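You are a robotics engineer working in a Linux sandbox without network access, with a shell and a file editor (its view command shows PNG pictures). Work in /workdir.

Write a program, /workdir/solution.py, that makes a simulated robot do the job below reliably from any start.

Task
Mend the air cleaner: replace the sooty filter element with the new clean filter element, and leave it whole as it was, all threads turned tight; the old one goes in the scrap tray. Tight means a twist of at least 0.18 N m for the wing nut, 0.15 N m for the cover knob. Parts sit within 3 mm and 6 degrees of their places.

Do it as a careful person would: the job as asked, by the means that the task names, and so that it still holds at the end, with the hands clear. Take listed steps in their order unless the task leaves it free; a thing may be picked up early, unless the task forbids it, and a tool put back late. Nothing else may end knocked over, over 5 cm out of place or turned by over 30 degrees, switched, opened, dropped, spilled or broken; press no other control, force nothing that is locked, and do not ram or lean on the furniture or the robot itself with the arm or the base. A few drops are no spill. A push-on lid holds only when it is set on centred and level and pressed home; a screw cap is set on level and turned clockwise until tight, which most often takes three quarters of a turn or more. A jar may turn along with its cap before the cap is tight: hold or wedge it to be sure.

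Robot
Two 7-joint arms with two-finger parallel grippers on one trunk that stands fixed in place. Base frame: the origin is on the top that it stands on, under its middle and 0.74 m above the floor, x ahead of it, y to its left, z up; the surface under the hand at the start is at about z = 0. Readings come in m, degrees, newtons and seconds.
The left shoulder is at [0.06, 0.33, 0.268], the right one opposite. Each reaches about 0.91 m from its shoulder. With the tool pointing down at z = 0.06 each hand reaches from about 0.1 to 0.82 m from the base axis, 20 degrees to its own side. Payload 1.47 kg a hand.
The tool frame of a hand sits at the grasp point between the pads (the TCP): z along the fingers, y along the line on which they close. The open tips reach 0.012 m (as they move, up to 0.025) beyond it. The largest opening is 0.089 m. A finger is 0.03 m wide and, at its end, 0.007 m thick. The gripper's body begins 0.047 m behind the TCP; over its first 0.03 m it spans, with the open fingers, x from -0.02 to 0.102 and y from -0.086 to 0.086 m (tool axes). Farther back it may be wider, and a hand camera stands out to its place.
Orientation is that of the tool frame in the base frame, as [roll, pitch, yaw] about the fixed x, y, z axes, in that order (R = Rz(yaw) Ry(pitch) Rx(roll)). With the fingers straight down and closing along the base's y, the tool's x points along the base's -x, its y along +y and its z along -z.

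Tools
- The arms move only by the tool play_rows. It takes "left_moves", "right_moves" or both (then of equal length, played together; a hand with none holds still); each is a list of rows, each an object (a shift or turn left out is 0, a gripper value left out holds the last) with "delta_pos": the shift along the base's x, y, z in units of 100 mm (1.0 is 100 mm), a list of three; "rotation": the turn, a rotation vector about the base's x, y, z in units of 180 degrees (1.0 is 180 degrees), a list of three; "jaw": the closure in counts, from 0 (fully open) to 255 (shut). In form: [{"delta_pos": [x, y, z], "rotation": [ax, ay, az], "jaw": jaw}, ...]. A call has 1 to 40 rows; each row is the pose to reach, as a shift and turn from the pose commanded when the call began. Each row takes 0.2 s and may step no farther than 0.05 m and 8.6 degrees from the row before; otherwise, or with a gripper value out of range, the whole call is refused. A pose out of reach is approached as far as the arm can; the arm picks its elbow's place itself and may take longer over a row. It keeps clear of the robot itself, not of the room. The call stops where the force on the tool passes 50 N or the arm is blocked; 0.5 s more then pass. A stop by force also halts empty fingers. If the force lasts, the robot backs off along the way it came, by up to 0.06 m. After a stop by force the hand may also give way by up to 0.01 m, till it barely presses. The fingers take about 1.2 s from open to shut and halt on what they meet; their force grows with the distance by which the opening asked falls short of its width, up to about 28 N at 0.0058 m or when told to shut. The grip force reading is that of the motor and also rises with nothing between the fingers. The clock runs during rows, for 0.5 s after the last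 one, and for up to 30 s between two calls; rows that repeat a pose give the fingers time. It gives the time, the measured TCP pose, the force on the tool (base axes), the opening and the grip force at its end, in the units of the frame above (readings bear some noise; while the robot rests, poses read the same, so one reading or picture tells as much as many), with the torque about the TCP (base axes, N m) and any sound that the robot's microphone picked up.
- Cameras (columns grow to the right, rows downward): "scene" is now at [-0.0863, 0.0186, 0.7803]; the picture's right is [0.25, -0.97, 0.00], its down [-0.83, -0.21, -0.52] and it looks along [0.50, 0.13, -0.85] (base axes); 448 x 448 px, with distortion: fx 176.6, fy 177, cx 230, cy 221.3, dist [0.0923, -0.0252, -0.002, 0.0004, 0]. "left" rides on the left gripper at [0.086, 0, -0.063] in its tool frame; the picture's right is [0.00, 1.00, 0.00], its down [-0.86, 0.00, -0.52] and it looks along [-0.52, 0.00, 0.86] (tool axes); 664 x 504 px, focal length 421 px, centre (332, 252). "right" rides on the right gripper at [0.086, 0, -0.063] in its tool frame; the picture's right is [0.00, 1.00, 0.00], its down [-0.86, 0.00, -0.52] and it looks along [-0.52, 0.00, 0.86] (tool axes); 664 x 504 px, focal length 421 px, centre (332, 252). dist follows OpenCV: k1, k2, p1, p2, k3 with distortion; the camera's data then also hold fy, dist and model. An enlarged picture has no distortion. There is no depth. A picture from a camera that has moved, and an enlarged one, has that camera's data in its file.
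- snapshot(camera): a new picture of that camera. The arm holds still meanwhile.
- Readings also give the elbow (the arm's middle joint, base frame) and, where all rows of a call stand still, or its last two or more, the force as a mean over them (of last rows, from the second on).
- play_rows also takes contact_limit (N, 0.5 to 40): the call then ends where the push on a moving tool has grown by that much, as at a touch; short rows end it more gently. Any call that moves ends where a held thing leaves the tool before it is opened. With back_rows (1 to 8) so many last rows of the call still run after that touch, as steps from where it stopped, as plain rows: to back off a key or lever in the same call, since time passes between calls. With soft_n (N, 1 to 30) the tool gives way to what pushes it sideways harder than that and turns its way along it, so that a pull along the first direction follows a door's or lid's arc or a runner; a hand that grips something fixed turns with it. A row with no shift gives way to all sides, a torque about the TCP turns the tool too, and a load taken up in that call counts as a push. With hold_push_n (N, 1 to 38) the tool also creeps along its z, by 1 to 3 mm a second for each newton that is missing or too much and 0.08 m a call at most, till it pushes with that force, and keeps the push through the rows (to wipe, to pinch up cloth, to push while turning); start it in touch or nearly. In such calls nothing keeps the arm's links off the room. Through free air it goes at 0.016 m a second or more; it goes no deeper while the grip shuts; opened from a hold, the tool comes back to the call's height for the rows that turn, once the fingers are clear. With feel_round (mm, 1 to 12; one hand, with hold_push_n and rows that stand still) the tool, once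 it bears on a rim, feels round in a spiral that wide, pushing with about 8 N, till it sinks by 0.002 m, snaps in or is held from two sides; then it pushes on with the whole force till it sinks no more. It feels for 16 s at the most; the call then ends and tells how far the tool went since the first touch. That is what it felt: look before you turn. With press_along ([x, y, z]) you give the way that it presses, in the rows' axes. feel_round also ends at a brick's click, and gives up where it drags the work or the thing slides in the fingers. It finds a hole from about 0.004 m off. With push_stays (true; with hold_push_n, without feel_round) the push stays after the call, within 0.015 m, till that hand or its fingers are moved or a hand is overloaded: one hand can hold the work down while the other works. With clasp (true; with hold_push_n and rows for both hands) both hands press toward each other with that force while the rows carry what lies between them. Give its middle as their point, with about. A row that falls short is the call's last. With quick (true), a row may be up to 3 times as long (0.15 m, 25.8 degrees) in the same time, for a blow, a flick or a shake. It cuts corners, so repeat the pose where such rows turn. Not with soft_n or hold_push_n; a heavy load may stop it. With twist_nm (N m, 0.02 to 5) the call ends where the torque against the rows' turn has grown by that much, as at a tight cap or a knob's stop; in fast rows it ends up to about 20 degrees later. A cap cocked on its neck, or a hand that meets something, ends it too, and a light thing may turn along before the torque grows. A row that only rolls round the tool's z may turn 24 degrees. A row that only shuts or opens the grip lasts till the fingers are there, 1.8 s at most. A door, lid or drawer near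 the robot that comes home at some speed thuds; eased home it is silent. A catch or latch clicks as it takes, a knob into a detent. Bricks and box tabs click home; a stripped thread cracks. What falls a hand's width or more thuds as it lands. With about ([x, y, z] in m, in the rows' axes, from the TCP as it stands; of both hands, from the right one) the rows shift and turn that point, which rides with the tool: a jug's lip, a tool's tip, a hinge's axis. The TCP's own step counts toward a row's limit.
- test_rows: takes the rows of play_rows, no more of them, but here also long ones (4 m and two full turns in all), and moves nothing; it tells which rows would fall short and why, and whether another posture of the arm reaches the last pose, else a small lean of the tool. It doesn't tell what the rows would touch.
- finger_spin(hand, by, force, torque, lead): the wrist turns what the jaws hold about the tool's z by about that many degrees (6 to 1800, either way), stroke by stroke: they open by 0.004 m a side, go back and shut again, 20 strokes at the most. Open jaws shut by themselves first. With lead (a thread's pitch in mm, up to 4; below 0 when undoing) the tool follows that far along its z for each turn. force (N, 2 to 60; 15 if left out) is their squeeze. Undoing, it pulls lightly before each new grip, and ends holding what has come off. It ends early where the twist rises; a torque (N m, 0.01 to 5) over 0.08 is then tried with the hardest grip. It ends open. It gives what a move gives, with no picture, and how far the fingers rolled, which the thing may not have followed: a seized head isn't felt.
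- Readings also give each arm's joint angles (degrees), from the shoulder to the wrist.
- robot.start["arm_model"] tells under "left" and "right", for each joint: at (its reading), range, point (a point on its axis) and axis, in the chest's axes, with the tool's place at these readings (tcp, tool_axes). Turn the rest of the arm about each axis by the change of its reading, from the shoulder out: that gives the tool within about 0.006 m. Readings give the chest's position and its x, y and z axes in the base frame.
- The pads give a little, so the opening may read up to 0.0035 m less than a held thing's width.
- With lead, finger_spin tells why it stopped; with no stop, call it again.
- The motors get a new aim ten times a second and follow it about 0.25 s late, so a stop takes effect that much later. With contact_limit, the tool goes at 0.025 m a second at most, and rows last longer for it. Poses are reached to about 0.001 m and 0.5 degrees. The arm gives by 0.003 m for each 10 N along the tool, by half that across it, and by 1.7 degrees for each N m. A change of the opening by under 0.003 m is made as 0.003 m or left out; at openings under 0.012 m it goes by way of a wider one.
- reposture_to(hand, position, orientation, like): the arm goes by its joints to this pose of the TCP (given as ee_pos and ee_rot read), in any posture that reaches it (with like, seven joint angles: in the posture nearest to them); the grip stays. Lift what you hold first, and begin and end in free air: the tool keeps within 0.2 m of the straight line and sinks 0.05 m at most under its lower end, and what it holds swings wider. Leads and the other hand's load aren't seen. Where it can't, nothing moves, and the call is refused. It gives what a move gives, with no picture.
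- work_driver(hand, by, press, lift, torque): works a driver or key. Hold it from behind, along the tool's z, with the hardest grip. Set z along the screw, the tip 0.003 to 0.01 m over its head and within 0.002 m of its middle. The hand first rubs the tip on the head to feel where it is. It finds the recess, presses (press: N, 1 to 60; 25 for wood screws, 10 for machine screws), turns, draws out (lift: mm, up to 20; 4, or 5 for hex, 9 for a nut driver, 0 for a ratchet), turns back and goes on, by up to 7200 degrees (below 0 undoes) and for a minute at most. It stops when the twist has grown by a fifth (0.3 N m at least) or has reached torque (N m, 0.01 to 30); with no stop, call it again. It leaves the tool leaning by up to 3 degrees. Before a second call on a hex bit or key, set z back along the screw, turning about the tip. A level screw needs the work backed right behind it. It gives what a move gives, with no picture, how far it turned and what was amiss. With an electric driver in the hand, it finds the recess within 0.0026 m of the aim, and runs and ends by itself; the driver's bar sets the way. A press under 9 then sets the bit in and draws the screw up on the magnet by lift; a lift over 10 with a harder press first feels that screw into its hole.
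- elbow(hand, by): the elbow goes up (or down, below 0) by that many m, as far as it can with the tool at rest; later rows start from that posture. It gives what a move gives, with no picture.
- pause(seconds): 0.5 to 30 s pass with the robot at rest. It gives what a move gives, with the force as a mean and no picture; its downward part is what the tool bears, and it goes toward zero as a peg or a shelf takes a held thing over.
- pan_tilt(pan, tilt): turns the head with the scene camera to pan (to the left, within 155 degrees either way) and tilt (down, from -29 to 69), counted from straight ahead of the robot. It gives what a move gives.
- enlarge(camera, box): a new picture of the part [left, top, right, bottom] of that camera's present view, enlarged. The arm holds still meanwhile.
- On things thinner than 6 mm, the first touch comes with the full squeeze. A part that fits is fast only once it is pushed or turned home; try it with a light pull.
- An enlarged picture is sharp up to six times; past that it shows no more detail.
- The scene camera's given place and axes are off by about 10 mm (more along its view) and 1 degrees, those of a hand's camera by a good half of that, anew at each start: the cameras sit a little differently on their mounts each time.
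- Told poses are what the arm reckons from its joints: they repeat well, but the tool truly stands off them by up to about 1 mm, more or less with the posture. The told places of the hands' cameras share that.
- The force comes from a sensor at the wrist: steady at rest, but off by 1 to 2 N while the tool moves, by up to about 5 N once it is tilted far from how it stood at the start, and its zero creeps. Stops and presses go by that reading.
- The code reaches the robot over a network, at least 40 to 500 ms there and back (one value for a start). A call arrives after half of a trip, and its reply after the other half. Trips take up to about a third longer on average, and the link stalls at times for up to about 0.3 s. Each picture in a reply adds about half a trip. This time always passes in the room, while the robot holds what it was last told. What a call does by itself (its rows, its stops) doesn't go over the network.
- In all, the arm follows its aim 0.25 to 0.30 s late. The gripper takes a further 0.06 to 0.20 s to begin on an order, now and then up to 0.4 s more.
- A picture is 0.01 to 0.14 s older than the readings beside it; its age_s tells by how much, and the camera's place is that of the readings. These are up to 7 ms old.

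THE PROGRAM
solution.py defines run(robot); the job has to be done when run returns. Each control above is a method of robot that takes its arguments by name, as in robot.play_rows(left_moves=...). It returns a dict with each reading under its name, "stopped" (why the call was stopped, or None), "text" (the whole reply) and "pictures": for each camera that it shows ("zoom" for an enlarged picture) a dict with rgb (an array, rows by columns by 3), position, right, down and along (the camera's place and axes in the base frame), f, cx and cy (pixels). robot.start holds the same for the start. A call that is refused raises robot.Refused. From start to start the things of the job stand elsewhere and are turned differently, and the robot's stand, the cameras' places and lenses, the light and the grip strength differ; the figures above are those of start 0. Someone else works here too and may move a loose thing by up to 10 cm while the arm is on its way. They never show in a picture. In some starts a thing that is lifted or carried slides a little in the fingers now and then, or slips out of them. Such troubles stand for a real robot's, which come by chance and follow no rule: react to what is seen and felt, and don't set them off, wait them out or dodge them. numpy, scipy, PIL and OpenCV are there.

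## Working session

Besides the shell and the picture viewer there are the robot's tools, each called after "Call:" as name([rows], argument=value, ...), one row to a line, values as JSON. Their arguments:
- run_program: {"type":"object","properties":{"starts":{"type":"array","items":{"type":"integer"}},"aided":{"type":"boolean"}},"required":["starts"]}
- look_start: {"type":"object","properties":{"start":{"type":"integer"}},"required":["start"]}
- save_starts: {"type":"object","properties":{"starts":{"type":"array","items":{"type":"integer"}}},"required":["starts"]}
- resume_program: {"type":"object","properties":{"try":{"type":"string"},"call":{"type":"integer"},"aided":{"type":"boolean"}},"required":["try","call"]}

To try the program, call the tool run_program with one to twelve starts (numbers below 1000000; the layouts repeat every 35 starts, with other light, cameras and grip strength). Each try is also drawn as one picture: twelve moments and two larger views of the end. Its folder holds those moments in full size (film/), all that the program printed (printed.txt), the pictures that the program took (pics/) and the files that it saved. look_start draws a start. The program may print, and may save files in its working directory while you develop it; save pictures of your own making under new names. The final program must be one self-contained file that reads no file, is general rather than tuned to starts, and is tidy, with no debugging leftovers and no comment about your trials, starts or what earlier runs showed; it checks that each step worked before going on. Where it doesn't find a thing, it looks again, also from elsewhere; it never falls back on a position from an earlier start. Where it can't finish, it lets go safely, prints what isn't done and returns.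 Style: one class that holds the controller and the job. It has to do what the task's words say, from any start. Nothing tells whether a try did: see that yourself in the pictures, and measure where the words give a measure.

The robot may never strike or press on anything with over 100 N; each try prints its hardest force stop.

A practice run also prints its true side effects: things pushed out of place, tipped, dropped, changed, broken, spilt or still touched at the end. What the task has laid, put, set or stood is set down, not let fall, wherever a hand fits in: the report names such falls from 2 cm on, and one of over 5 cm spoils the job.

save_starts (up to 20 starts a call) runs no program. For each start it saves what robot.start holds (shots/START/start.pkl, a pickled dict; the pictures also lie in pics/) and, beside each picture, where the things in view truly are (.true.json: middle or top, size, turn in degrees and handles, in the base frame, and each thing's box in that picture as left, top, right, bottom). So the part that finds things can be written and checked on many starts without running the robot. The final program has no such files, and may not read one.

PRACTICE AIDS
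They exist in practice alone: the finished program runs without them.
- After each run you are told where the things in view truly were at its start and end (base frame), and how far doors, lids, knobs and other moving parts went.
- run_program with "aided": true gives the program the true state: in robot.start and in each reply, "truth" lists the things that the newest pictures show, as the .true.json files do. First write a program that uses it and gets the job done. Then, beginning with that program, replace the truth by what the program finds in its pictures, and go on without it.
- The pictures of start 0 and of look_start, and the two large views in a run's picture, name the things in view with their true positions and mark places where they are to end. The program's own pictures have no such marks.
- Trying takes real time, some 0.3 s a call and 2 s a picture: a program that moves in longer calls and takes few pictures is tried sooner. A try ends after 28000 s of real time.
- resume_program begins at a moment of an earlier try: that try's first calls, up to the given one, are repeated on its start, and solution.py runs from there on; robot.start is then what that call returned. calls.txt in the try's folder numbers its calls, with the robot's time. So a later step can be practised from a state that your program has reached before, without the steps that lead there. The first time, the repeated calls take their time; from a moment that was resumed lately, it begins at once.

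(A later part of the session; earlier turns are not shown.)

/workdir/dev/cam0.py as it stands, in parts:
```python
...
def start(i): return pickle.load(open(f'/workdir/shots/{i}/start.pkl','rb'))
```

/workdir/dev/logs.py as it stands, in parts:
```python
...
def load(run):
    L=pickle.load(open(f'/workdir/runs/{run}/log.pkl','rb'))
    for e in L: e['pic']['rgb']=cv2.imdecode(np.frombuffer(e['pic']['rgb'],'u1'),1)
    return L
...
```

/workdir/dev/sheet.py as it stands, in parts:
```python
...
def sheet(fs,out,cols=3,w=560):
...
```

```bash
cd /workdir && cat src/20_motion.py
```

```text
    # ------------------------------------------------------------------ geometry

    @staticmethod
    def wrap(angle, period=360.0):
        return (angle + period / 2) % period - period / 2

    @staticmethod
    def frame(x=0.0, y=0.0, z=0.0, yaw=0.0, pitch=0.0, roll=0.0):
        pose = np.eye(4)
        pose[:3, :3] = Rotation.from_euler("xyz", [roll, pitch, yaw], degrees=True).as_matrix()
        pose[:3, 3] = x, y, z
        return pose

    @staticmethod
    def apply(pose, points):
        return np.asarray(points) @ pose[:3, :3].T + pose[:3, 3]

    @staticmethod
    def yaw_of(pose):
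        return float(np.degrees(np.arctan2(pose[1, 0], pose[0, 0])))

    def tool_frame(self, station):
        return self.frame(*station, roll=180.0)

    @staticmethod
    def tip_reach(width):
        """How far the finger tips reach beyond the grasp point at this opening."""
        return float(np.interp(width, [0.015, 0.03, 0.045, 0.06, 0.075, OPEN],
                               [0.0255, 0.0251, 0.0239, 0.0213, 0.0173, 0.0124]))

    # ------------------------------------------------------------------ model of the arms

    def build_arm(self, hand):
        model, start = self.robot.start["arm_model"][hand], self.robot.start
        chest = np.eye(4)
        chest[:3, :3], chest[:3, 3] = np.transpose(start["chest axes"]), start["chest position"]
        axes = np.array(model["axis"]) @ chest[:3, :3].T
        axes /= np.linalg.norm(axes, axis=1)[:, None]
        cross = np.cross(np.eye(3), axes[:, None])
        arm = self.arms[hand] = {
            "at": np.radians(model["at"]), "range": np.radians(model["range"]), "axes": axes,
            "points": self.apply(chest, model["point"]), "cross": cross, "cross2": cross @ cross,
            "tcp": self.apply(chest, model["tcp"]),
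            "tool": chest[:3, :3] @ np.transpose(model["tool_axes"])}
        arm["range"][1, 0] = max(arm["range"][1, 0], np.radians(-85))
        turns, shifts = self.links(hand, np.radians([[0, 0, 0, 180, 0, 0, 0]]))
        balls = [(link, turns[0, link].T @ (arm["points"][1] + centre * [1, -SIDE[hand], 1]
                                            - shifts[0, link]), radius)
                 for link, first, last, radius, count in ARM_BALLS
                 for centre in np.linspace(first, last, count)]
        arm["link"], arm["centres"], arm["radii"] = (np.array(column) for column in zip(*balls))

    def links(self, hand, postures):
        """Turn and shift of every link, for a batch of postures."""
        arm = self.arms[hand]
        angles = (postures - arm["at"])[:, :, None, None]
        own = np.eye(3) + np.sin(angles) * arm["cross"] + (1 - np.cos(angles)) * arm["cross2"]
        steps = arm["points"][:, :, None] - own @ arm["points"][:, :, None]
        turns, shifts = np.empty((len(postures), 8, 3, 3)), np.zeros((len(postures), 8, 3))
        turns[:, 0] = np.eye(3)
        for joint in range(7):
            shifts[:, joint + 1] = shifts[:, joint] + (turns[:, joint] @ steps[:, joint])[..., 0]
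            turns[:, joint + 1] = turns[:, joint] @ own[:, joint]
        return turns, shifts

    def step_towards(self, hand, postures, stations):
        """The smallest joint motion towards each station, which is the one that the arm takes."""
        arm = self.arms[hand]
        turns, shifts = self.links(hand, postures)
        tcp = turns[:, 7] @ arm["tcp"] + shifts[:, 7]
        axes = (turns[:, :7] @ arm["axes"][:, :, None])[..., 0]
        points = (turns[:, :7] @ arm["points"][:, :, None])[..., 0] + shifts[:, :7]
        jacobian = np.concatenate([np.cross(axes, tcp[:, None] - points), axes], axis=2)
        cos, sin = np.cos(np.radians(stations[:, 3])), np.sin(np.radians(stations[:, 3]))
        wanted = np.zeros((len(postures), 3, 3))
        wanted[:, 0, 0], wanted[:, 0, 1], wanted[:, 2, 2] = cos, sin, -1
        wanted[:, 1, 0], wanted[:, 1, 1] = sin, -cos
        twist = Rotation.from_matrix(wanted @ (turns[:, 7] @ arm["tool"]).transpose(0, 2, 1))
        error = np.concatenate([stations[:, :3] - tcp, twist.as_rotvec()], axis=1)
        gram = jacobian.transpose(0, 2, 1) @ jacobian + 1e-5 * np.eye(6)
        step = (jacobian @ np.linalg.solve(gram, error[:, :, None]))[..., 0]
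        step /= np.maximum(1, np.abs(step).max(axis=1) / 0.7)[:, None]
        return postures + step, np.linalg.norm(error[:, :3], axis=1)

    def postures_at(self, hand, stations, count):
        """Random postures with the elbow up at each station, and the station that each is for."""
        index = np.repeat(np.arange(len(stations)), count)
        goals = np.asarray(stations, float)[index]
        postures = USUAL_POSTURE + POSTURE_SPREAD * self.random.normal(size=(len(goals), 7))
        away = goals[:, :2] - self.arms[hand]["points"][1, :2]
        postures[:, 0] += np.arctan2(away[:, 1], away[:, 0]) * self.arms[hand]["axes"][0, 2]
        for _ in range(14):
            postures, error = self.step_towards(hand, postures, goals)
        postures = self.wrap(postures - USUAL_POSTURE, 2 * np.pi) + USUAL_POSTURE
        low, high = self.arms[hand]["range"].T
        good = (error < 5e-4) & np.all((postures > low) & (postures < high), axis=1)
        good &= (np.abs(postures[:, 2]) < 1.9) & (postures[:, 3] > 0.4)
        return postures[good], index[good]

    def hand_balls(self, width, load=None):
        """The hand at this opening, with what it holds, as balls in the tool frame."""
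        reach, balls = self.tip_reach(width), list(HAND_BALLS)
        for side in (1, -1):
            balls += [(0, side * (0.044 + width / 3), -0.062, 0.017),
                      (0, side * (width / 2 + 0.009), reach - 0.04, 0.019),
                      (0.008, side * (width / 2 + 0.004), reach - 0.011, 0.011),
                      (-0.008, side * (width / 2 + 0.004), reach - 0.011, 0.011)]
        if load:
            name, pose = load
            length, breadth, height = PARTS[name]["size"]
            radius = min(breadth, height + 0.01) / 2
            spread = [np.linspace(radius - half, half - radius, 3 if half > 1.5 * radius else 1)
                      for half in (length / 2, breadth / 2)]
            balls += [(*self.apply(pose, (x, y, min(radius, height / 2))), 1.15 * radius)
                      for x, y in itertools.product(*spread)]
        return np.array(balls)

    def balls(self, hand, postures, tool_balls):
        arm = self.arms[hand]
        turns, shifts = self.links(hand, postures)
        link = np.concatenate([arm["link"], np.full(len(tool_balls), 7)])
        local = np.concatenate([arm["centres"], tool_balls[:, :3] @ arm["tool"].T + arm["tcp"]])
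        centres = np.concatenate([local[link == k] @ turns[:, k].transpose(0, 2, 1)
                                  + shifts[:, k, None] for k in range(8)], axis=1)
        return centres, np.concatenate([arm["radii"], tool_balls[:, 3]]), link

    def balls_now(self, hand, posture=None):
        posture = self.posture(hand) if posture is None else posture
        centres, radii, link = self.balls(hand, posture[None], self.hand_balls(self.width(hand)))
        return centres[0], radii, link

    # ------------------------------------------------------------------ clearance

    def room(self, ignore=()):
        """The mast and all known things as rounded boxes: pose, half sizes, rounding."""
        boxes = [(self.frame(*centre, pitch=lean), half, rounding)
                 for centre, half, rounding, lean in MAST]
        for name, pose in self.things.items():
            if name not in ignore:
                boxes += [(pose @ self.frame(*centre, roll=lean), half, rounding)
                          for centre, half, rounding, lean in self.boxes_of(name)]
        return boxes

    @staticmethod
    def boxes_of(name):
        if "boxes" in PARTS[name]:
            return PARTS[name]["boxes"]
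        length, breadth, height = PARTS[name]["size"]
        return [((0, 0, height / 2), (length / 2, breadth / 2, height / 2), 0.0, 0)]

    @staticmethod
    def box_distance(points, box):
        pose, half, rounding = box
        local = (points - pose[:3, 3].astype(points.dtype)) @ pose[:3, :3].astype(points.dtype)
        outside = np.maximum(np.abs(local) - np.asarray(half, points.dtype), 0)
        return np.sqrt(np.einsum("...i,...i->...", outside, outside)) - rounding

    @staticmethod
    def ball_gaps(centres, radii, others, other_radii):
        squares = (np.einsum("...i,...i->...", centres, centres)[..., None]
                   + np.einsum("...i,...i->...", others, others)[..., None, :]
                   - 2 * centres @ np.swapaxes(others, -1, -2))
        gaps = np.sqrt(np.maximum(squares, 0)) - (radii[:, None] + other_radii).astype(np.float32)
        return gaps.reshape(len(centres), -1).min(axis=1)

    def clearance(self, hand, postures, tool_balls, ignore=(), other_posture=None):
        """The least gap to the room and the robot in each posture; joint limits count as gaps."""
        centres, radii, link = self.balls(hand, postures, tool_balls)
        centres = centres.astype(np.float32)
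        low, high = self.arms[hand]["range"].T
        gaps = np.minimum(postures - low, high - postures) * [0.1, 0.1, 0.1, 0.2, 0.1, 0.1, 0.1]
        gap = gaps.min(axis=1) - 0.002
        moving, far, near = link >= 2, link >= 5, link <= 3
        flat = np.ascontiguousarray(centres[:, moving])
        for box in self.room(ignore):
            gap = np.minimum(gap, (self.box_distance(flat, box) - radii[moving]).min(axis=1))
        limbs = moving & (link < 7)
        gap = np.minimum(gap, (centres[:, limbs, 2] - radii[limbs]).min(axis=1) - 0.1)
        gap = np.minimum(gap, self.ball_gaps(centres[:, far], radii[far],
                                             centres[:, near], radii[near]))
        others, other_radii, _ = self.balls_now(self.other(hand), other_posture)
        return np.minimum(gap, self.ball_gaps(flat, radii[moving], others.astype(np.float32),
                                              other_radii))

    def rehearse(self, hand, postures, paths, tool_balls, ignore=(), other_posture=None):
        """Follow a batch of paths in thought: the last postures, least gaps and costs."""
        track, jerk = [postures], [np.zeros(len(postures))]
        for begin, end in zip(paths.transpose(1, 0, 2), paths.transpose(1, 0, 2)[1:]):
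            count = int(np.ceil(np.abs((end - begin) / [0.035, 0.035, 0.04, 20]).max() - 1e-6))
            for share in np.arange(1, count + 1) / max(count, 1):
                for _ in range(2):
                    postures, error = self.step_towards(hand, postures,
                                                        begin + share * (end - begin))
                swing = np.abs(postures - track[-1])[:, :6].max(axis=1)
                jerk.append(np.maximum(swing / 0.55, error / 0.015))
                track.append(postures)
        gaps = self.clearance(hand, np.concatenate(track), tool_balls, ignore, other_posture)
        gaps = np.minimum(gaps.reshape(len(track), -1), 0.05 * (1 - np.array(jerk)))
        crowding = np.maximum(0, 1 - gaps / AMPLE) ** 2
        return postures, gaps.min(axis=0), 10 * (crowding.mean(axis=0) + crowding.max(axis=0))

    # ------------------------------------------------------------------ commands

    def call(self, control, **arguments):
        reply = getattr(self.robot, control)(**arguments)
        if "time" in reply:
            self.state.update(reply)
        return reply

    @staticmethod
    def other(hand):
        return "left" if hand == "right" else "right"

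    def posture(self, hand):
        return np.radians(self.state[hand + "_joint angles"])

    def width(self, hand):
        return self.state[hand + "_width"]

    def force(self, hand):
        return np.array(self.state[hand + "_wrist_force"])

    def tool(self, hand):
        roll, pitch, yaw = self.state[hand + "_ee_rot"]
        return self.frame(*self.state[hand + "_ee_pos"], yaw, pitch, roll)

    def station(self, hand):
        """The station that the hand was last sent to."""
        aim = self.aim[hand]
        return np.array([*aim[:3, 3], self.yaw_of(aim), -np.degrees(np.arcsin(aim[2, 0]))])

    @staticmethod
    def jaw(width):
        return int(np.clip(round(255 * (1 - width / OPEN)), 0, 255))

    def play(self, hand, steps, **options):
        """Play one row for each (station, opening); tell whether all of them were reached."""
        for first in range(0, len(steps), 40):
            origin, rows, last = self.aim[hand], [], np.zeros(3)
            for station, width in steps[first:first + 40]:
                pose = self.tool_frame(station)
                turn = Rotation.from_matrix(pose[:3, :3] @ origin[:3, :3].T).as_rotvec() / np.pi
                if np.linalg.norm(turn - last) > 1:
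                    turn *= 1 - 2 / np.linalg.norm(turn)
                last = turn
                rows.append({"delta_pos": (10 * (pose[:3, 3] - origin[:3, 3])).tolist(),
                             "rotation": turn.tolist()})
                if width is not None:
                    rows[-1]["jaw"] = self.jaw(width)
            reply = self.call("play_rows", **{hand + "_moves": rows}, **options)
            if reply["stopped"] or "out of reach" in reply["text"]:
                self.aim[hand] = self.tool(hand)
                return False
            self.aim[hand] = pose
        return True

    @staticmethod
    def line(begin, end, width=None, step=0.04, turn=8.0):
        begin, end = (np.append(station, 0.0)[:5] for station in (begin, end))
        span = end - begin
        count = int(np.ceil(max(np.linalg.norm(span[:3]) / step, np.hypot(*span[3:]) / turn, 1)))
        return [(begin + span * k / count, width) for k in range(1, count + 1)]

    def move(self, hand, station, width=None, step=0.04, **options):
        """Go straight to a station, turning the short way round."""
        here, goal = self.station(hand), np.array(station, float)
        goal[3] = here[3] + self.wrap(goal[3] - here[3])
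        return self.play(hand, self.line(here, goal, width, step), **options)

    def move_to_height(self, hand, z, **options):
        goal = self.station(hand)
        goal[2] = z
        return self.move(hand, goal, **options)

    def set_jaws(self, hand, width):
        self.play(hand, [(self.station(hand), width)])
        return self.width(hand)

    def reposture(self, hand, station, posture):
        try:
            reply = self.call("reposture_to", hand=hand, position=np.asarray(station)[:3].tolist(),
                              orientation=[180.0, 0.0, float(self.wrap(station[3]))],
                              like=np.degrees(posture).tolist())
        except self.robot.Refused:
            return False
        self.aim[hand] = self.tool(hand) if reply["stopped"] else self.tool_frame(station)
        return not reply["stopped"]

    # ------------------------------------------------------------------ planning

    def best_postures(self, hand, options, tool_balls, ignore=(), height=None, other_posture=None):
        """Postures from which the options can be done, best first: option, posture, gap, cost."""
        tops = options[:, 0].copy()
        if height:
            tops[:, 2] = np.maximum(tops[:, 2], height)
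        postures, index = self.postures_at(hand, tops, max(12, 120 // len(options)))
        if not len(index):
            return []
        paths = np.concatenate([tops[:, None], options], axis=1)[index]
        _, gaps, costs = self.rehearse(hand, postures, paths, tool_balls, ignore, other_posture)
        costs += 0.5 * np.abs(postures[:, [2, 4, 6]]) @ [1, 1, 0.5]
        return [(index[k], postures[k], gaps[k], costs[k]) for k in np.argsort(costs)
                if gaps[k] > SCANT]

    def best_route(self, hand, options, prices, tool_balls, ignore, lifts, bends):
        """The best way by rows to the start of one of the options: cost, gap, option, path."""
        here, paths, index = self.station(hand)[:4], [], []
        for k, option in enumerate(options):
            short = self.wrap(option[0, 3] - here[3])
            across = np.array([here[1] - option[0, 1], option[0, 0] - here[0], 0, 0])
            across /= max(np.linalg.norm(across), 0.1)
            for turn, lift, bend in itertools.product(
                    (short, short - np.copysign(360, short)), lifts, bends):
                if abs(turn) < 300:
                    goal = option + [0, 0, 0, here[3] + turn - option[0, 3]]
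                    high = np.array([here, (here + goal[0]) / 2 + bend * across, goal[0]])
                    high[:, 2] = max(here[2], goal[0, 2]) + lift
                    paths.append(np.concatenate([[here], high, goal[:1]]))
                    index.append((k, goal))
        paths, goals = np.array(paths), np.array([goal for _, goal in index])
        postures = np.tile(self.posture(hand), (len(paths), 1))
        postures, gaps, costs = self.rehearse(hand, postures, paths, tool_balls)
        _, end_gaps, end_costs = self.rehearse(hand, postures, goals, tool_balls, ignore)
        legs = np.diff(paths, axis=1)
        costs += np.maximum(np.linalg.norm(legs[..., :3], axis=2) / 0.2,
                            np.abs(legs[..., 3]) / 40).sum(axis=1) / 2
        costs += end_costs + np.array([prices[k] for k, _ in index])
        costs += np.abs(postures[:, [2, 4]]).sum(axis=1)
        gaps = np.minimum(gaps, end_gaps)
        best = np.argmin(costs + 1e3 * (gaps < SCANT))
        return costs[best], gaps[best], index[best][0], paths[best]

    def follow(self, hand, path):
        """Rise, cross and sink along a route."""
        if path[1, 2] > path[0, 2] + 1e-3 and not self.move(hand, path[1]):
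            return False
        offset = [0, 0, 0, self.station(hand)[3] - path[1, 3]]
        crossing = self.line(self.station(hand), path[2] + offset) + self.line(path[2] + offset,
                                                                                path[3] + offset)
        if not self.play(hand, crossing):
            return False
        return path[3, 2] < path[4, 2] + 1e-3 or self.move(hand, path[4])

    def change_posture(self, hand, choices, options, tool_balls, height):
        """Go by the joints, above everything on the table, to one of the chosen postures."""
        here = self.station(hand)[:4]
        top = np.array([here[0], here[1], max(here[2], height), here[3]])
        risen, gaps, _ = self.rehearse(hand, self.posture(hand)[None], np.array([[here, top]]),
                                       tool_balls)
        if gaps[0] > -0.005 and top[2] > here[2] + 1e-3:
            self.move(hand, top)
        start = self.posture(hand)
        choices = sorted(choices[:20], key=lambda c: c[3] + 0.5 * np.abs(c[1] - start).sum())
        for k, posture, _, _ in choices[:6]:
            goal = options[k, 0].copy()
            goal[2] = max(goal[2], height)
            sweep = np.linspace(start, posture, 25)
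            if self.station(hand)[2] < height - 0.01 and self.clearance(
                    hand, sweep[2:], tool_balls).min() < SCANT:
                continue
            if self.reposture(hand, goal, posture):
                return True
        return False

    def approach(self, hand, options, width=None, ignore=(), prices=None):
        """Take the hand to the first station of one of the options, each a short path that it has
        to be able to follow from there. Returns the option's number, or None."""
        options = np.array(options, float)
        prices = np.zeros(len(options)) if prices is None else prices
        load = self.loads[hand]
        tool_balls = self.hand_balls(self.width(hand) if width is None else width, load)
        height = SAFE_Z + (max(0.0, load[1][2, 3] - 0.025) if load else 0.0)
        for attempt in range(4):
            route = self.best_route(hand, options, prices, tool_balls, ignore, (0, 0.06), (0,))
            if route[1] < 0.6 * AMPLE:
                route = self.best_route(hand, options, prices, tool_balls, ignore,
                                        (0, 0.06, 0.15), (0, 0.1, -0.1, 0.2, -0.2))
            cost, gap, k, path = route
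            if gap < (0.6 * AMPLE if attempt == 0 else SCANT):
                choices = self.best_postures(hand, options, tool_balls, ignore, height)
                choices = [(*choice[:3], choice[3] + prices[choice[0]]) for choice in choices]
                choices.sort(key=lambda choice: choice[3])
                if choices and (gap < SCANT or choices[0][3] + 7 < cost):
                    if self.change_posture(hand, choices, options, tool_balls, height):
                        continue
                if gap < SCANT:
                    if not choices:
                        return None
                    continue
            if self.follow(hand, path):
                return k
            if self.loads[hand] and self.lost(hand):
                return None
        return None

    def swing_to(self, hand, station):
        """Take an empty hand to a high station, in a roomy posture."""
        options = np.array([[station]], float)
        tool_balls = self.hand_balls(self.width(hand))
        choices = self.best_postures(hand, options, tool_balls)
        return (self.change_posture(hand, choices, options, tool_balls, SAFE_Z)
                or self.approach(hand, options) is not None)
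```

```bash
cd /workdir && cat src/30_vision.py; cat dev/build.sh dev/mock.py dev/d_survey.py dev/logs.py dev/evs.py dev/sheet.py
```

```text
    # ------------------------------------------------------------------ pictures

    def look(self, camera):
        return self.view_of(camera, self.call("snapshot", camera=camera)["pictures"][camera])

    def view_of(self, camera, picture):
        """A picture with what is needed to interpret it."""
        told = np.eye(4)
        told[:3] = np.transpose([picture[key] for key in ("right", "down", "along", "position")])
        focal = picture["f"], picture.get("fy", picture["f"])
        view = {"camera": camera, "told": told, "focal": np.array(focal, float),
                "middle": np.array([picture["cx"], picture["cy"]]) - 0.5,
                "dist": picture.get("dist"),
                "rgb": cv2.GaussianBlur(picture["rgb"].astype(np.float32), (0, 0), 0.8),
                "balls": [], "fingers": []}
        for hand in SIDE:
            centres, radii, link = self.balls_now(hand)
            shown = link < (7 if hand == camera else 8)
            view["balls"] += list(zip(centres[shown], radii[shown]))
        if camera in SIDE:
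            tool, width = self.tool(camera), self.width(camera)
            reach = self.tip_reach(width)
            for side in (1, -1):
                view["fingers"] += [
                    (tool @ self.frame(0, side * (width / 2 + 0.005), reach - 0.03),
                     (0.0155, 0.005, 0.03)),
                    (tool @ self.frame(0, side * (width / 2 + 0.022), reach - 0.062),
                     (0.012, 0.02, 0.03))]
        height, breadth = view["rgb"].shape[:2]
        pixels = np.stack(np.meshgrid(np.arange(1.5, breadth, 4), np.arange(1.5, height, 4)), -1)
        flat = (pixels - view["middle"]) / view["focal"]
        if view["dist"] is not None:
            flat = cv2.undistortPoints(flat.reshape(-1, 1, 2), np.eye(3),
                                       np.array(view["dist"], float)).reshape(flat.shape)
        rays = np.concatenate([flat, np.ones_like(flat[..., :1])], axis=-1)
        view["rays"] = rays / np.linalg.norm(rays, axis=-1, keepdims=True)
        view["colours"] = self.colour_maps(view)
        return view

    def eye(self, view):
        return view["told"] @ self.mounts.get(view["camera"], np.eye(4))

    def project(self, view, points, eye=None):
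        eye = self.eye(view) if eye is None else eye
        local = (points - eye[:3, 3]) @ eye[:3, :3]
        flat = np.clip(local[..., :2] / np.maximum(local[..., 2:], 1e-3), -2.5, 2.5)
        if view["dist"] is not None:
            k1, k2, p1, p2, k3 = view["dist"]
            x, y = flat[..., 0], flat[..., 1]
            square = x * x + y * y
            bent = np.minimum(square, (view["rays"][0, 0, 2] ** -2 - 1) * 1.1)
            gain = 1 + bent * (k1 + bent * (k2 + bent * k3))
            flat = np.stack([x * gain + 2 * p1 * x * y + p2 * (square + 2 * x * x),
                             y * gain + 2 * p2 * x * y + p1 * (square + 2 * y * y)], axis=-1)
        return (flat * view["focal"] + view["middle"]).astype(np.float32)

    def free_range(self, view, ignore=()):
        """How far each ray of a view runs before the robot or a known thing stops it."""
        eye = self.eye(view)
        slack = 0.001 if view["camera"] in self.mounts else 0.008
        rays = view["rays"] @ eye[:3, :3].T
        depth = np.full(rays.shape[:2], 9.0)
        for centre, radius in view["balls"]:
            along = rays @ (centre - eye[:3, 3])
            miss = np.sum((centre - eye[:3, 3]) ** 2) - along ** 2
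            hit = (miss < (radius + slack) ** 2) & (along > 0)
            depth[hit] = np.minimum(depth[hit], along[hit] - radius)
        boxes = [(pose, np.add(half, rounding)) for pose, half, rounding in self.room(ignore)]
        for pose, half in boxes + view["fingers"]:
            origin = (eye[:3, 3] - pose[:3, 3]) @ pose[:3, :3]
            slopes = 1 / (rays @ pose[:3, :3] + 1e-12)
            span = np.add(half, slack) * np.abs(slopes)
            enter, leave = (-origin * slopes - span).max(-1), (-origin * slopes + span).min(-1)
            hit = (enter < leave) & (leave > 0)
            depth[hit] = np.minimum(depth[hit], enter[hit])
        return depth.astype(np.float32)

    def in_sight(self, view, depth, points, pixels):
        column, row = np.moveaxis(pixels // 4, -1, 0).astype(int)
        inside = (row >= 1) & (row < len(depth) - 1) & (column >= 1) & (column < len(depth[0]) - 1)
        distance = np.linalg.norm(points - self.eye(view)[:3, 3], axis=-1)
        return inside & (depth[row * inside, column * inside] > distance - 0.004)

    @staticmethod
    def ramp(values, zero, one):
        return np.clip((values - zero) / (one - zero), 0, 1)

    def colour_maps(self, view):
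        """How much each pixel looks like each material, judged against the table's wood."""
        logs = np.log(view["rgb"] + 10)
        eye = self.eye(view)
        rays = view["rays"] @ eye[:3, :3].T
        ground = eye[:3, 3] + rays * eye[2, 3] / np.maximum(-rays[..., 2:], 1e-3)
        sample = logs[1::4, 1::4][:rays.shape[0], :rays.shape[1]]
        warm, cool = sample[..., 0] - sample[..., 1], sample[..., 2] - sample[..., 1]
        wooden = (np.abs(warm - 0.18) < 0.16) & (np.abs(cool + 0.42) < 0.16)
        wooden &= (sample[..., 1] > 4.2) & (np.abs(ground[..., 1]) < 0.6)
        wooden &= np.abs(ground[..., 0] - 0.2) < 0.35
        if wooden.sum() > 300:
            self.wood[view["camera"]] = np.median(sample[wooden], axis=0)
        logs -= self.wood.get(view["camera"], np.log([200, 165, 112])).astype(np.float32)
        light, warm, cool = logs.mean(axis=2), logs[..., 0] - logs[..., 1], logs[..., 2] - logs[..., 1]
        ramp, bluish = self.ramp, cool - 0.2 * np.maximum(light, -0.6)
        red, green = ramp(warm, 0.3, 0.45), ramp(-warm - 0.5 * cool, 0.08, 0.16) * ramp(warm, -0.15, -0.22)
        wood = ramp(np.abs(bluish), 0.15, 0.09) * ramp(np.abs(warm), 0.14, 0.08) * ramp(light, -0.8, -0.6)
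        yellow = ramp(bluish, -0.25, -0.45) * (1 - red) * (1 - green)
        dark = np.maximum(ramp(light, -0.55, -0.8) * (1 - red) * (1 - green), yellow)
        pale = ramp(bluish - warm, 0.22, 0.34) * ramp(light, -1.0, -0.7) * (1 - green)
        printed = cv2.morphologyEx(pale, cv2.MORPH_CLOSE, np.ones((41, 41), np.uint8))
        return {"wood": wood, "around": wood, "red": red, "green": green, "base": green,
                "dark": dark, "yellow": yellow, "pale": pale, "paper": printed * (1 - wood)}

    # ------------------------------------------------------------------ finding things by colour

    @staticmethod
    def oval(half_length, half_breadth, squareness, count):
        """Evenly spaced points on a rounded rectangle."""
        angles = np.linspace(0, 2 * np.pi, 721)
        points = np.stack([np.cos(angles), np.sin(angles)], axis=1)
        points /= np.sum(np.abs(points) ** squareness, axis=1, keepdims=True) ** (1 / squareness)
        points *= half_length, half_breadth
        run = np.append(0, np.cumsum(np.linalg.norm(np.diff(points, axis=0), axis=1)))
        marks = (np.arange(count) + 0.5) * run[-1] / count
        return np.stack([np.interp(marks, run, column) for column in points.T], axis=1)

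    def layer(self, views, depths, colour, xs, ys, z, hopeful=False):
        """A level slice through the scene: how far the views agree on a colour at each point."""
        points = np.stack([*np.meshgrid(xs, ys), np.full((len(ys), len(xs)), z)], axis=-1)
        total, count, best = (np.zeros(points.shape[:2], np.float32) for _ in range(3))
        for view, depth in zip(views, depths):
            pixels = self.project(view, points)
            seen = self.in_sight(view, depth, points, pixels)
            value = cv2.remap(view["colours"][colour], pixels, None, cv2.INTER_LINEAR) * seen
            total, count, best = total + value, count + seen, np.maximum(best, value)
        if hopeful:
            return np.where(count > 0, best, np.float32(0.45))
        return (total + 0.1) / (count + 0.25)

    def search(self, name, views, area, cell, z=0.0):
        """The pose in an area at which a standing thing matches the colours best, and its score."""
        pad = int((PARTS[name]["size"][0] * 0.6 + 0.04) / cell)
        xs, ys = (np.arange(area[k] - pad * cell, area[k + 2] + pad * cell, cell) for k in (0, 1))
        depths = [self.free_range(view, (name,)) for view in views]
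        rings = []
        for colour, height, length, breadth, squareness, *shift in PARTS[name]["colours"]:
            hopeful = colour in ("around", "base")
            rings.append((colour == "around", self.oval(length, breadth, squareness, 24) + (0, sum(shift)),
                          self.layer(views, depths, colour, xs, ys, z + height, hopeful)))
        rows, columns = len(ys) - 2 * pad, len(xs) - 2 * pad
        best = (0.0, np.eye(4))
        for yaw in np.arange(0, 360 if name == "leaflet" else 180, 6):
            turn, sums, counts = self.frame(yaw=yaw)[:2, :2], np.zeros((2, rows, columns), np.float32), [0, 0]
            for outside, ring, layer in rings:
                for column, row in np.round(ring @ turn.T / cell).astype(int) + pad:
                    sums[int(outside)] += layer[row:row + rows, column:column + columns]
                counts[int(outside)] += len(ring)
            scores = (sums[0] / counts[0]) ** 2 * (0.4 + 0.6 * sums[1] / counts[1])
            row, column = np.unravel_index(scores.argmax(), scores.shape)
            if scores[row, column] > best[0]:
                best = float(scores[row, column]), self.frame(xs[column + pad], ys[row + pad], z, yaw)
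        return best[1], best[0]
#!/bin/bash
cat /workdir/src/[0-8]*.py "$@" > /workdir/solution.py
import sys,numpy as np,pickle
sys.path.insert(0,'/workdir/dev')
from kin0 import *
class Mock:
    class Refused(Exception): pass
    def __init__(s,i):
        s.start=pickle.load(open(f'/workdir/shots/{i}/start.pkl','rb')); st=s.start
        s.A={h:Arm(st['arm_model'][h],np.array(st['chest position'])) for h in('left','right')}
        s.q={h:np.radians(st[h+'_joint angles']) for h in s.A}; s.w={h:0.0888 for h in s.A}; s.t=0; s.rng=np.random.default_rng(i); s.nrep=0
    def reply(s):
        r={'time':s.t,'stopped':None,'text':''}
        for h in s.A:
            p,R,_,_=s.A[h].fk(s.q[h]); r[h+'_ee_pos']=list(p); r[h+'_ee_rot']=list(Rot.from_matrix(R).as_euler('xyz',degrees=True))
            r[h+'_joint angles']=np.degrees(s.q[h]).round(1).tolist(); r[h+'_width']=s.w[h]; r[h+'_wrist_force']=[0,0,0]
        return r
    def play_rows(s,left_moves=None,right_moves=None,**k):
        h='left' if left_moves else 'right'; p0,R0,_,_=s.A[h].fk(s.q[h]); lp=np.zeros(3); lr=np.zeros(3)
        for r in left_moves or right_moves:
            d=np.array(r['delta_pos'])/10; rv=np.array(r['rotation'])*np.pi
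            assert np.linalg.norm(d-lp)<0.0501 and np.degrees((Rot.from_rotvec(rv)*Rot.from_rotvec(lr).inv()).magnitude())<24.1,(d-lp,rv,lr); lp=d; lr=rv
            s.q[h]=s.A[h].follow(s.q[h],p0+d,Rot.from_rotvec(rv).as_matrix()@R0,n=2); s.t+=0.2
            if 'jaw' in r: s.w[h]=0.0888*(1-r['jaw']/255)
        s.t+=0.8; return s.reply()
    def reposture_to(s,hand,position,orientation,like):
        s.t+=2.5; s.nrep+=1
        s.q[hand]=s.A[hand].follow(np.radians(like)+s.rng.normal(0,0.06,7),np.array(position),Rot.from_euler('xyz',orientation,degrees=True).as_matrix(),n=4); return s.reply()
    def snapshot(s,camera): return {'pictures':{camera:{'rgb':np.zeros((2,2,3),'u1')}}}

import sys,pickle,time
class Dev(AirCleanerJob):
    log=[]
    def snap(self,hand,tag):
        rep=self.robot.snapshot(camera=hand); p=dict(rep['pictures'][hand]); p['rgb']=cv2.imencode('.png',p['rgb'])[1].tobytes()
        self.log.append(dict(tag=tag,hand=hand,pic=p,state={k:v for k,v in self.state.items() if k not in('pictures','arm_model')},truth=rep.get('truth')))
        pickle.dump(self.log,open('log.pkl','wb'))
    def call(self,control,**a):
        rep=super().call(control,**a)
        print('  ',control,round(self.state['time'],1),rep['stopped'],[l for l in rep['text'].split('\n') if 'reach' in l]); return rep
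    def goto(self,hand,st):
        st=np.array(st)*[1,SIDE[hand],1,SIDE[hand]]; t=time.time()
        k=self.swing_to(hand,st); print(hand,st,k,self.state[hand+'_joint angles'],round(time.time()-t,1)); return k
def run(robot):
    sys.stdout=open('out.txt','w',buffering=1)
    j=Dev(robot)
    order=sorted(SIDE,key=lambda h:-SIDE[h]*j.station(h)[1])
    for h in order:
        if j.goto(h,REST): j.snap(h,'rest')
    for h in order:
        for k,o in enumerate(OUTLOOKS):
            if j.goto(h,o): j.snap(h,'out%d'%k)
        j.goto(h,REST)
import pickle,numpy as np,cv2,sys
sys.path.insert(0,'/workdir/dev')
def old():
    D={}
    for r in ('006','008','009','011','012','013','014'):
        for n,p,st,tr in pickle.load(open(f'/workdir/runs/{r}_start7/log.pkl','rb')): D[n]=(p,st,tr)
    return D
def load(run):
    L=pickle.load(open(f'/workdir/runs/{run}/log.pkl','rb'))
    for e in L: e['pic']['rgb']=cv2.imdecode(np.frombuffer(e['pic']['rgb'],'u1'),1)
    return L
def truths(L):
    T={}
    for e in L:
        for t in e['truth'] or []:
            if 'centre' in t: T[t['name']]=t
            elif 'top' in t: T.setdefault(t['name'],dict(t,centre=t['top']))
    return T
import sys,pickle,time; sys.path[:0]=['/workdir','/workdir/dev']
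import solution as S,mock,numpy as np,cv2
from logs import *
np.set_printoptions(precision=4,suppress=True,linewidth=200)
T=pickle.load(open('/workdir/dev/truth.pkl','rb'))
NAMES={'cleaner':'filter cover','leaflet':'air cleaner leaflet','tray':'scrap tray','new element':'clean filter element','old element':'sooty filter element','sleeve':'foam sleeve','plate':'filter plate','nut':'wing nut','cover':'filter cover','knob':'cover knob'}
def job(s): return S.AirCleanerJob(mock.Mock(s%35))
def views(j,L):
    V=[]
    for e in L: j.state.update(e['state']); V.append(j.view_of(e['hand'],e['pic']))
    return V
def err(j,name,pose,t):
    if NAMES[name] not in t: return np.round([*pose[:2,3],j.yaw_of(pose)],3)
    t=t[NAMES[name]]; return np.round([*(pose[:2,3]-t['centre'][:2])*1000,j.wrap(j.yaw_of(pose)-t['yaw'],360 if name=='leaflet' else 180)],0)
if __name__=='__main__':
  for s in (map(int,sys.argv[1:]) if sys.argv[1:] else range(35)):
    j=job(s); t0=time.time(); V=views(j,load(T[s]['run'])); out=[]
    for name,cell in (('leaflet',0.01),('cleaner',0.006),('tray',0.006),('new element',0.005)):
        pose,sc=j.search(name,V,S.WORK_AREA,cell); j.things[name]=pose; out.append(f'{name[:4]} {sc:.2f} {err(j,name,pose,T[s])}')
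    print(s,*out,round(time.time()-t0,1))
import sys,glob,cv2,numpy as np,os
def sheet(fs,out,cols=3,w=560):
    ims=[]
    for f in fs:
        im=cv2.imread(f) if isinstance(f,str) else f
        h=int(w*504/664)
        sc=min(w/im.shape[1],h/im.shape[0]); im=cv2.resize(im,None,fx=sc,fy=sc,interpolation=cv2.INTER_AREA)
        c=np.zeros((h,w,3),np.uint8); c[:im.shape[0],:im.shape[1]]=im[:h,:w]
        if isinstance(f,str): cv2.putText(c,os.path.basename(f)[:-4],(4,16),0,0.55,(0,255,255),1)
        ims.append(c)
    while len(ims)%cols: ims.append(np.zeros_like(ims[0]))
    cv2.imwrite(out,np.vstack([np.hstack(ims[i:i+cols]) for i in range(0,len(ims),cols)]))
if __name__=='__main__':
    run=sys.argv[1]; lo=int(sys.argv[2]) if len(sys.argv)>2 else 1; hi=int(sys.argv[3]) if len(sys.argv)>3 else 99999
    cols=int(sys.argv[4]) if len(sys.argv)>4 else 3; w=int(sys.argv[5]) if len(sys.argv)>5 else 560
    d=glob.glob(f'/workdir/runs/{run}*')[0]
    fs=sorted([f for f in glob.glob(d+'/pics/*.png') if lo<=int(os.path.basename(f).split('_')[0])<=hi],key=lambda f:int(os.path.basename(f).split('_')[0]))
    sheet(fs,'/workdir/pics/s.png',cols,w); print(len(fs))
```

```bash
cd /workdir && python -c "
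import sys; sys.path.insert(0,'dev')
from sheet import sheet
import glob
fs=[]
for s in (5,14,4,0):
    fs+=sorted(glob.glob(f'shots/{s}/pics/*.png'))
print(fs)
sheet(fs,'pics/s.png',3,560)
"
```

```text
['shots/5/pics/000_left.png', 'shots/5/pics/000_right.png', 'shots/5/pics/000_scene.png', 'shots/14/pics/000_left.png', 'shots/14/pics/000_right.png', 'shots/14/pics/000_scene.png', 'shots/4/pics/000_left.png', 'shots/4/pics/000_right.png', 'shots/4/pics/000_scene.png', 'shots/0/pics/000_left.png', 'shots/0/pics/000_right.png', 'shots/0/pics/000_scene.png']
```

View /workdir/pics/s.png

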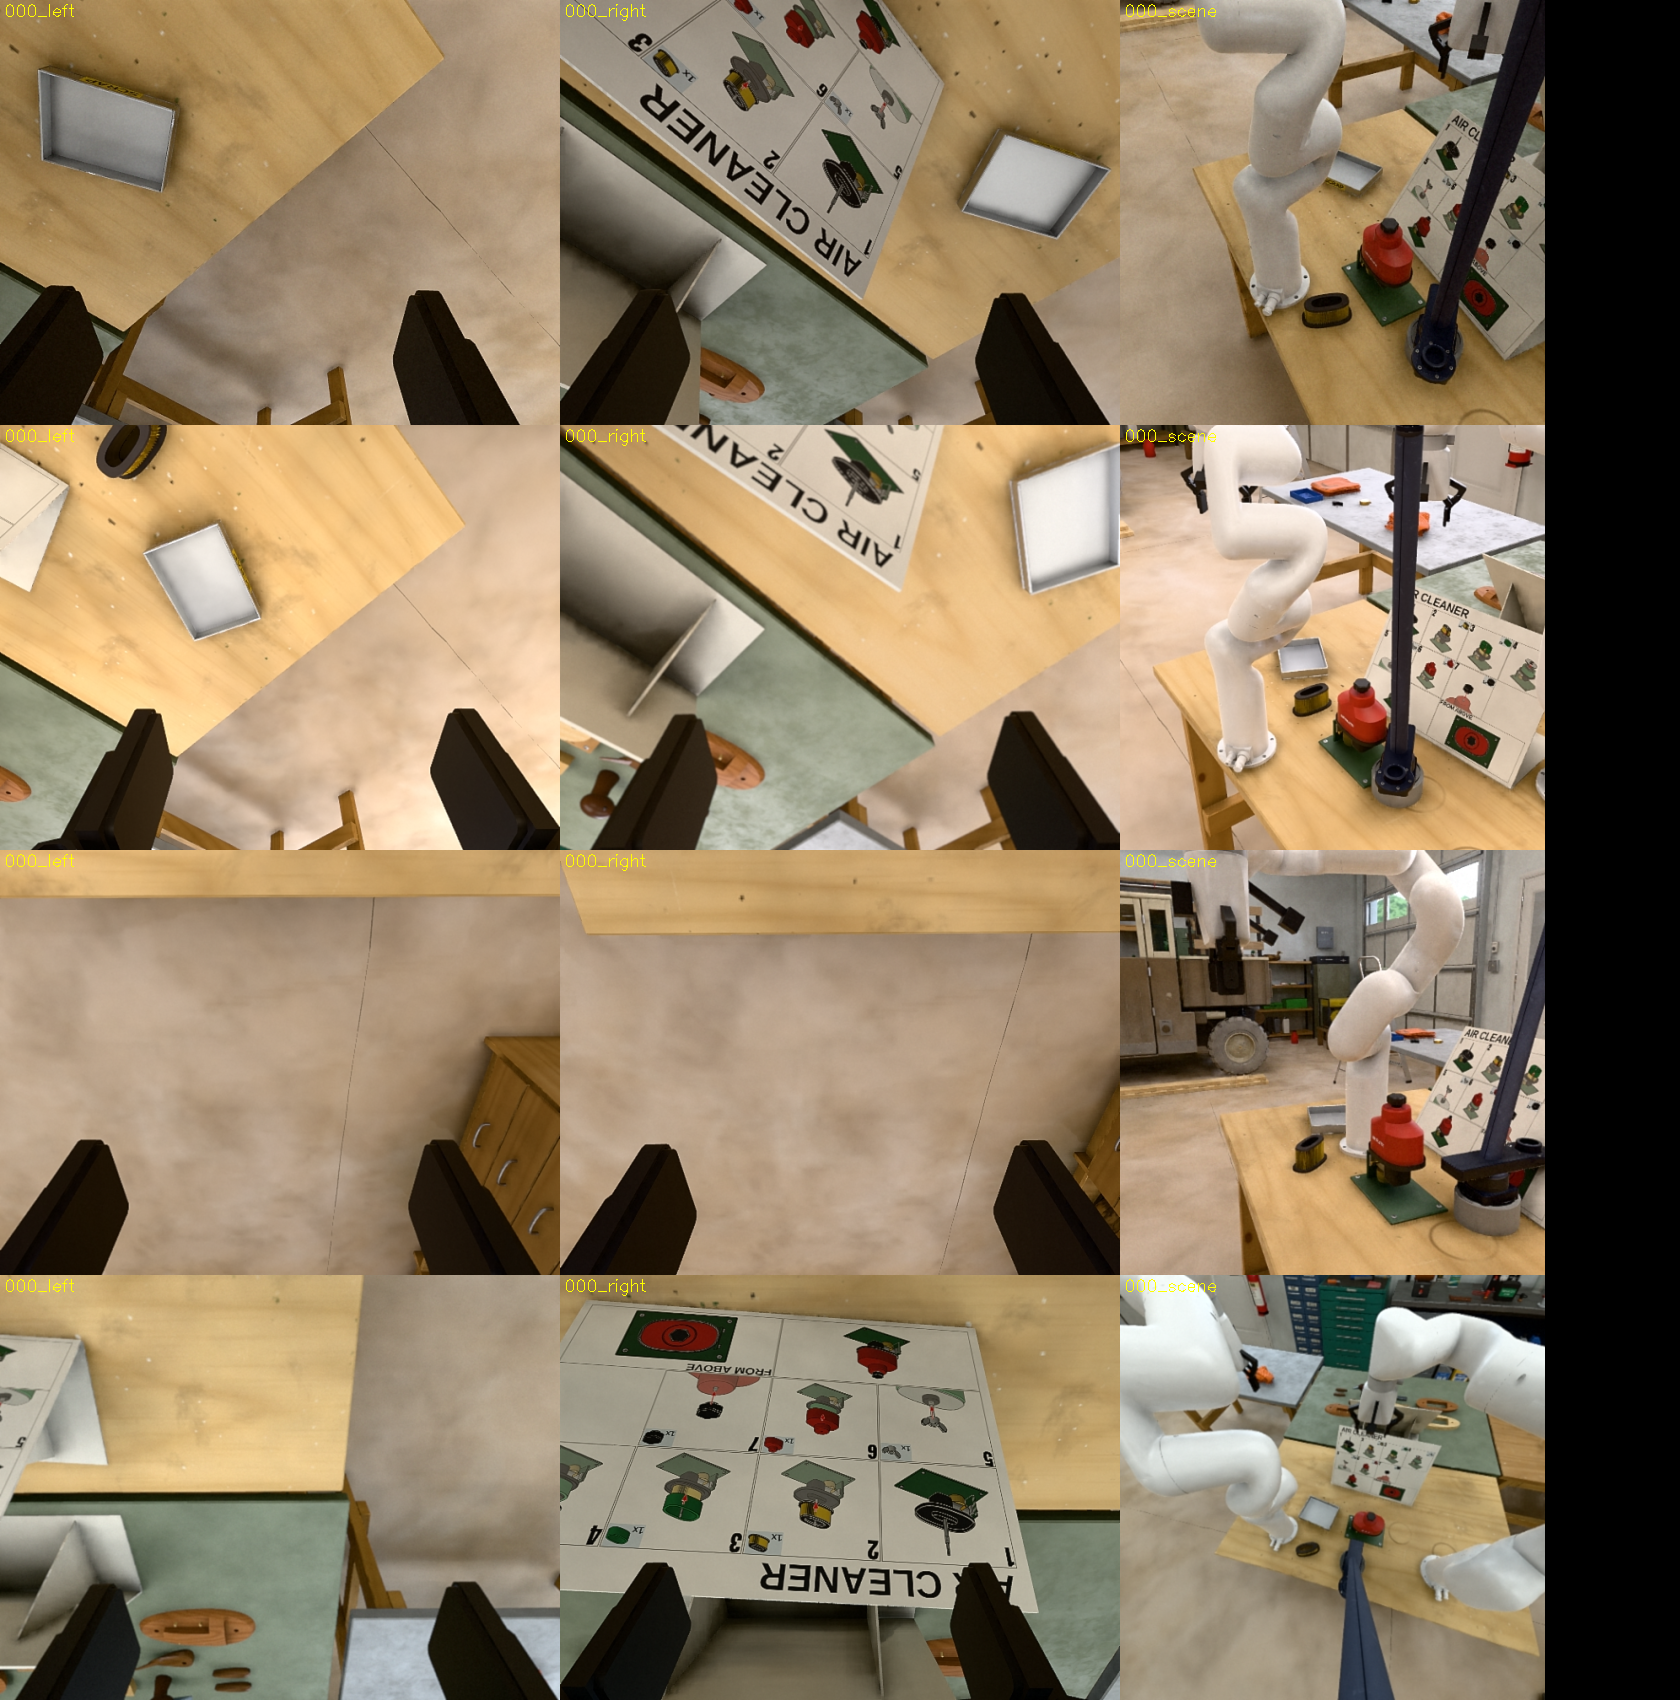

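```bash
cd /workdir && cat > dev/tab2.py <<'E'
import json,glob,pickle,numpy as np
np.set_printoptions(precision=3,suppress=True,linewidth=200)
T=pickle.load(open('/workdir/dev/truth.pkl','rb'))
S={}
for s in range(35):
    t={}
    for f in glob.glob(f'/workdir/shots/{s}/pics/*.true.json'):
        d=json.load(open(f)); d=d if isinstance(d,list) else d.get('things',d)
        for e in d: t.setdefault(e['name'],e)
    S[s]=t
    if s==0: print(t)
    st=pickle.load(open(f'/workdir/shots/{s}/start.pkl','rb'))
    c=T[s]['filter cover']; L=t.get('air cleaner leaflet') or T[s].get('air cleaner leaflet')
    def rel(e):
        if e is None: return None
        p=np.array(e.get('centre',e.get('top'))[:2])-c['centre'][:2]; a=np.radians(c['yaw'])
        return np.array([*e.get('centre',e.get('top'))[:2],e['yaw'],p@[np.cos(a),np.sin(a)],p@[-np.sin(a),np.cos(a)]])
    print(s,np.array([*c['centre'][:2],c['yaw']]),'L',rel(L),'air cleaner leaflet' in t,'cam',np.array(st['pictures']['scene']['position']))
pickle.dump(S,open('/workdir/dev/truth0.pkl','wb'))
E
python dev/tab2.py
```

```text
{'clean filter element': {'name': 'clean filter element', 'centre': [0.006, 0.193, 0.024], 'size': [0.1, 0.052, 0.048], 'yaw': 116.0, 'tilt': 0, 'foot_top_z': [0.0, 0.048], 'box': [185, 281, 211, 297]}, 'filter cover': {'name': 'filter cover', 'centre': [0.15, -0.03, 0.123], 'size': [0.12, 0.072, 0.089], 'yaw': -90.0, 'tilt': 0, 'foot_top_z': [0.078, 0.167], 'box': [245, 249, 279, 274]}, 'cover knob': {'name': 'cover knob', 'centre': [0.15, -0.03, 0.176], 'size': [0.034, 0.031, 0.018], 'yaw': -90.0, 'tilt': 0, 'foot_top_z': [0.167, 0.185], 'box': [260, 250, 270, 260]}, 'scrap tray': {'name': 'scrap tray', 'top': [0.175, 0.197, 0.004], 'size': [0.154, 0.114], 'yaw': -99.0}, 'air cleaner leaflet':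 {'name': 'air cleaner leaflet', 'centre': [0.434, -0.025, 0.133], 'size': [0.42, 0.193, 0.265], 'yaw': -94.0, 'tilt': 0, 'foot_top_z': [0.0, 0.265], 'box': [222, 156, 339, 244]}}
0 [  0.15  -0.03 -90.  ] L [  0.434  -0.025 -94.     -0.005   0.284] True cam [-0.086  0.019  0.78 ]
1 [  0.15   0.17 -90.  ] L [  0.369   0.151 -71.      0.019   0.219] False cam [-0.342 -1.277  1.165]
2 [  0.15  -0.03 -90.  ] L [  0.415  -0.012 -79.     -0.018   0.265] True cam [-0.246  0.15   1.1  ]
3 [  0.15  -0.03 -90.  ] L [  0.423  -0.108 -76.      0.078   0.273] True cam [-0.321 -0.1    1.401]
4 [ 0.1  -0.12 90.  ] L None False cam [0.447 0.52  0.401]
5 [   0.12    0.12 -135.  ] L [   0.239   -0.053 -136.       0.038    0.206] True cam [-0.478  0.033  0.774]
6 [ 0.1   0.18 90.  ] L None False cam [-0.099  0.001  0.768]
7 [ 0.4  -0.12 90.  ] L [ 0.202 -0.032 78.     0.088  0.198] True cam [ 0.803 -0.87   0.698]
8 [ 0.1   0.18 90.  ] L None False cam [ 0.442 -0.495  0.759]
9 [ 0.05  0.13 90.  ] L None False cam [ 0.429 -0.569  0.778]
10 [  0.15  -0.13 -90.  ] L [  0.39   -0.223 -74.      0.093   0.24 ] True cam [-0.513  0.331  1.238]
11 [  0.15   0.07 -90.  ] L [  0.395  -0.036 -99.      0.106   0.245] True cam [-0.231 -0.289  0.945]
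12 [ 0.1  -0.12 90.  ] L None False cam [-0.131 -0.054  0.768]
13 [ 0.05  0.13 90.  ] L None False cam [ 0.499 -0.403  0.879]
14 [   0.085    0.085 -135.   ] L [   0.238   -0.101 -125.       0.023    0.24 ] True cam [-0.829 -0.054  0.82 ]
15 [ 0.05 -0.17 90.  ] L None False cam [0.935 0.75  1.083]
16 [  0.15  -0.03 -90.  ] L [  0.4    -0.082 -74.      0.052   0.25 ] True cam [-0.124 -0.151  1.097]
17 [ 0.1   0.18 90.  ] L None False cam [-0.093  0.003  0.772]
18 [ 0.05 -0.17 90.  ] L None False cam [0.331 0.227 1.001]
19 [ 0.4  -0.12 90.  ] L [ 0.195  0.004 83.     0.124  0.205] True cam [ 0.769 -0.759  0.86 ]
20 [ 0.1   0.18 90.  ] L None False cam [ 0.583 -0.684  0.976]
21 [ 0.05 -0.17 90.  ] L None False cam [0.597 0.343 0.776]
22 [ 0.4   0.18 90.  ] L [ 0.228  0.148 93.    -0.032  0.172] True cam [0.989 0.844 0.911]
23 [ 0.1  -0.17 90.  ] L None False cam [0.466 0.657 0.838]
24 [  0.15  -0.03 -90.  ] L [  0.44   0.07 -87.    -0.1    0.29] True cam [-0.345 -0.348  0.774]
25 [ 0.05 -0.17 90.  ] L None False cam [0.549 0.65  0.82 ]
26 [ 0.35  0.13 90.  ] L [ 0.182  0.006 90.    -0.124  0.168] True cam [0.687 0.434 0.832]
27 [ 0.4   0.08 90.  ] L [ 0.217  0.087 92.     0.007  0.183] True cam [ 0.886 -0.523  0.875]
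28 [  0.15  -0.03 -90.  ] L [  0.447   0.01  -98.     -0.04    0.297] True cam [-0.434 -0.337  0.678]
29 [ 0.1   0.18 90.  ] L None False cam [ 0.588 -0.641  0.457]
30 [ 0.05  0.13 90.  ] L None False cam [ 0.454 -0.613  0.735]
31 [  0.15   0.07 -90.  ] L [  0.411   0.011 -89.      0.059   0.261] True cam [-0.205 -0.299  0.922]
32 [ 0.05 -0.17 90.  ] L None False cam [1.066 0.77  1.093]
33 [ 0.4   0.08 90.  ] L [ 0.194 -0.044 92.    -0.124  0.206] True cam [0.816 0.52  0.663]
34 [  0.15  -0.13 -90.  ] L [  0.46   -0.193 -91.      0.063   0.31 ] True cam [-0.422  0.468  0.717]
```

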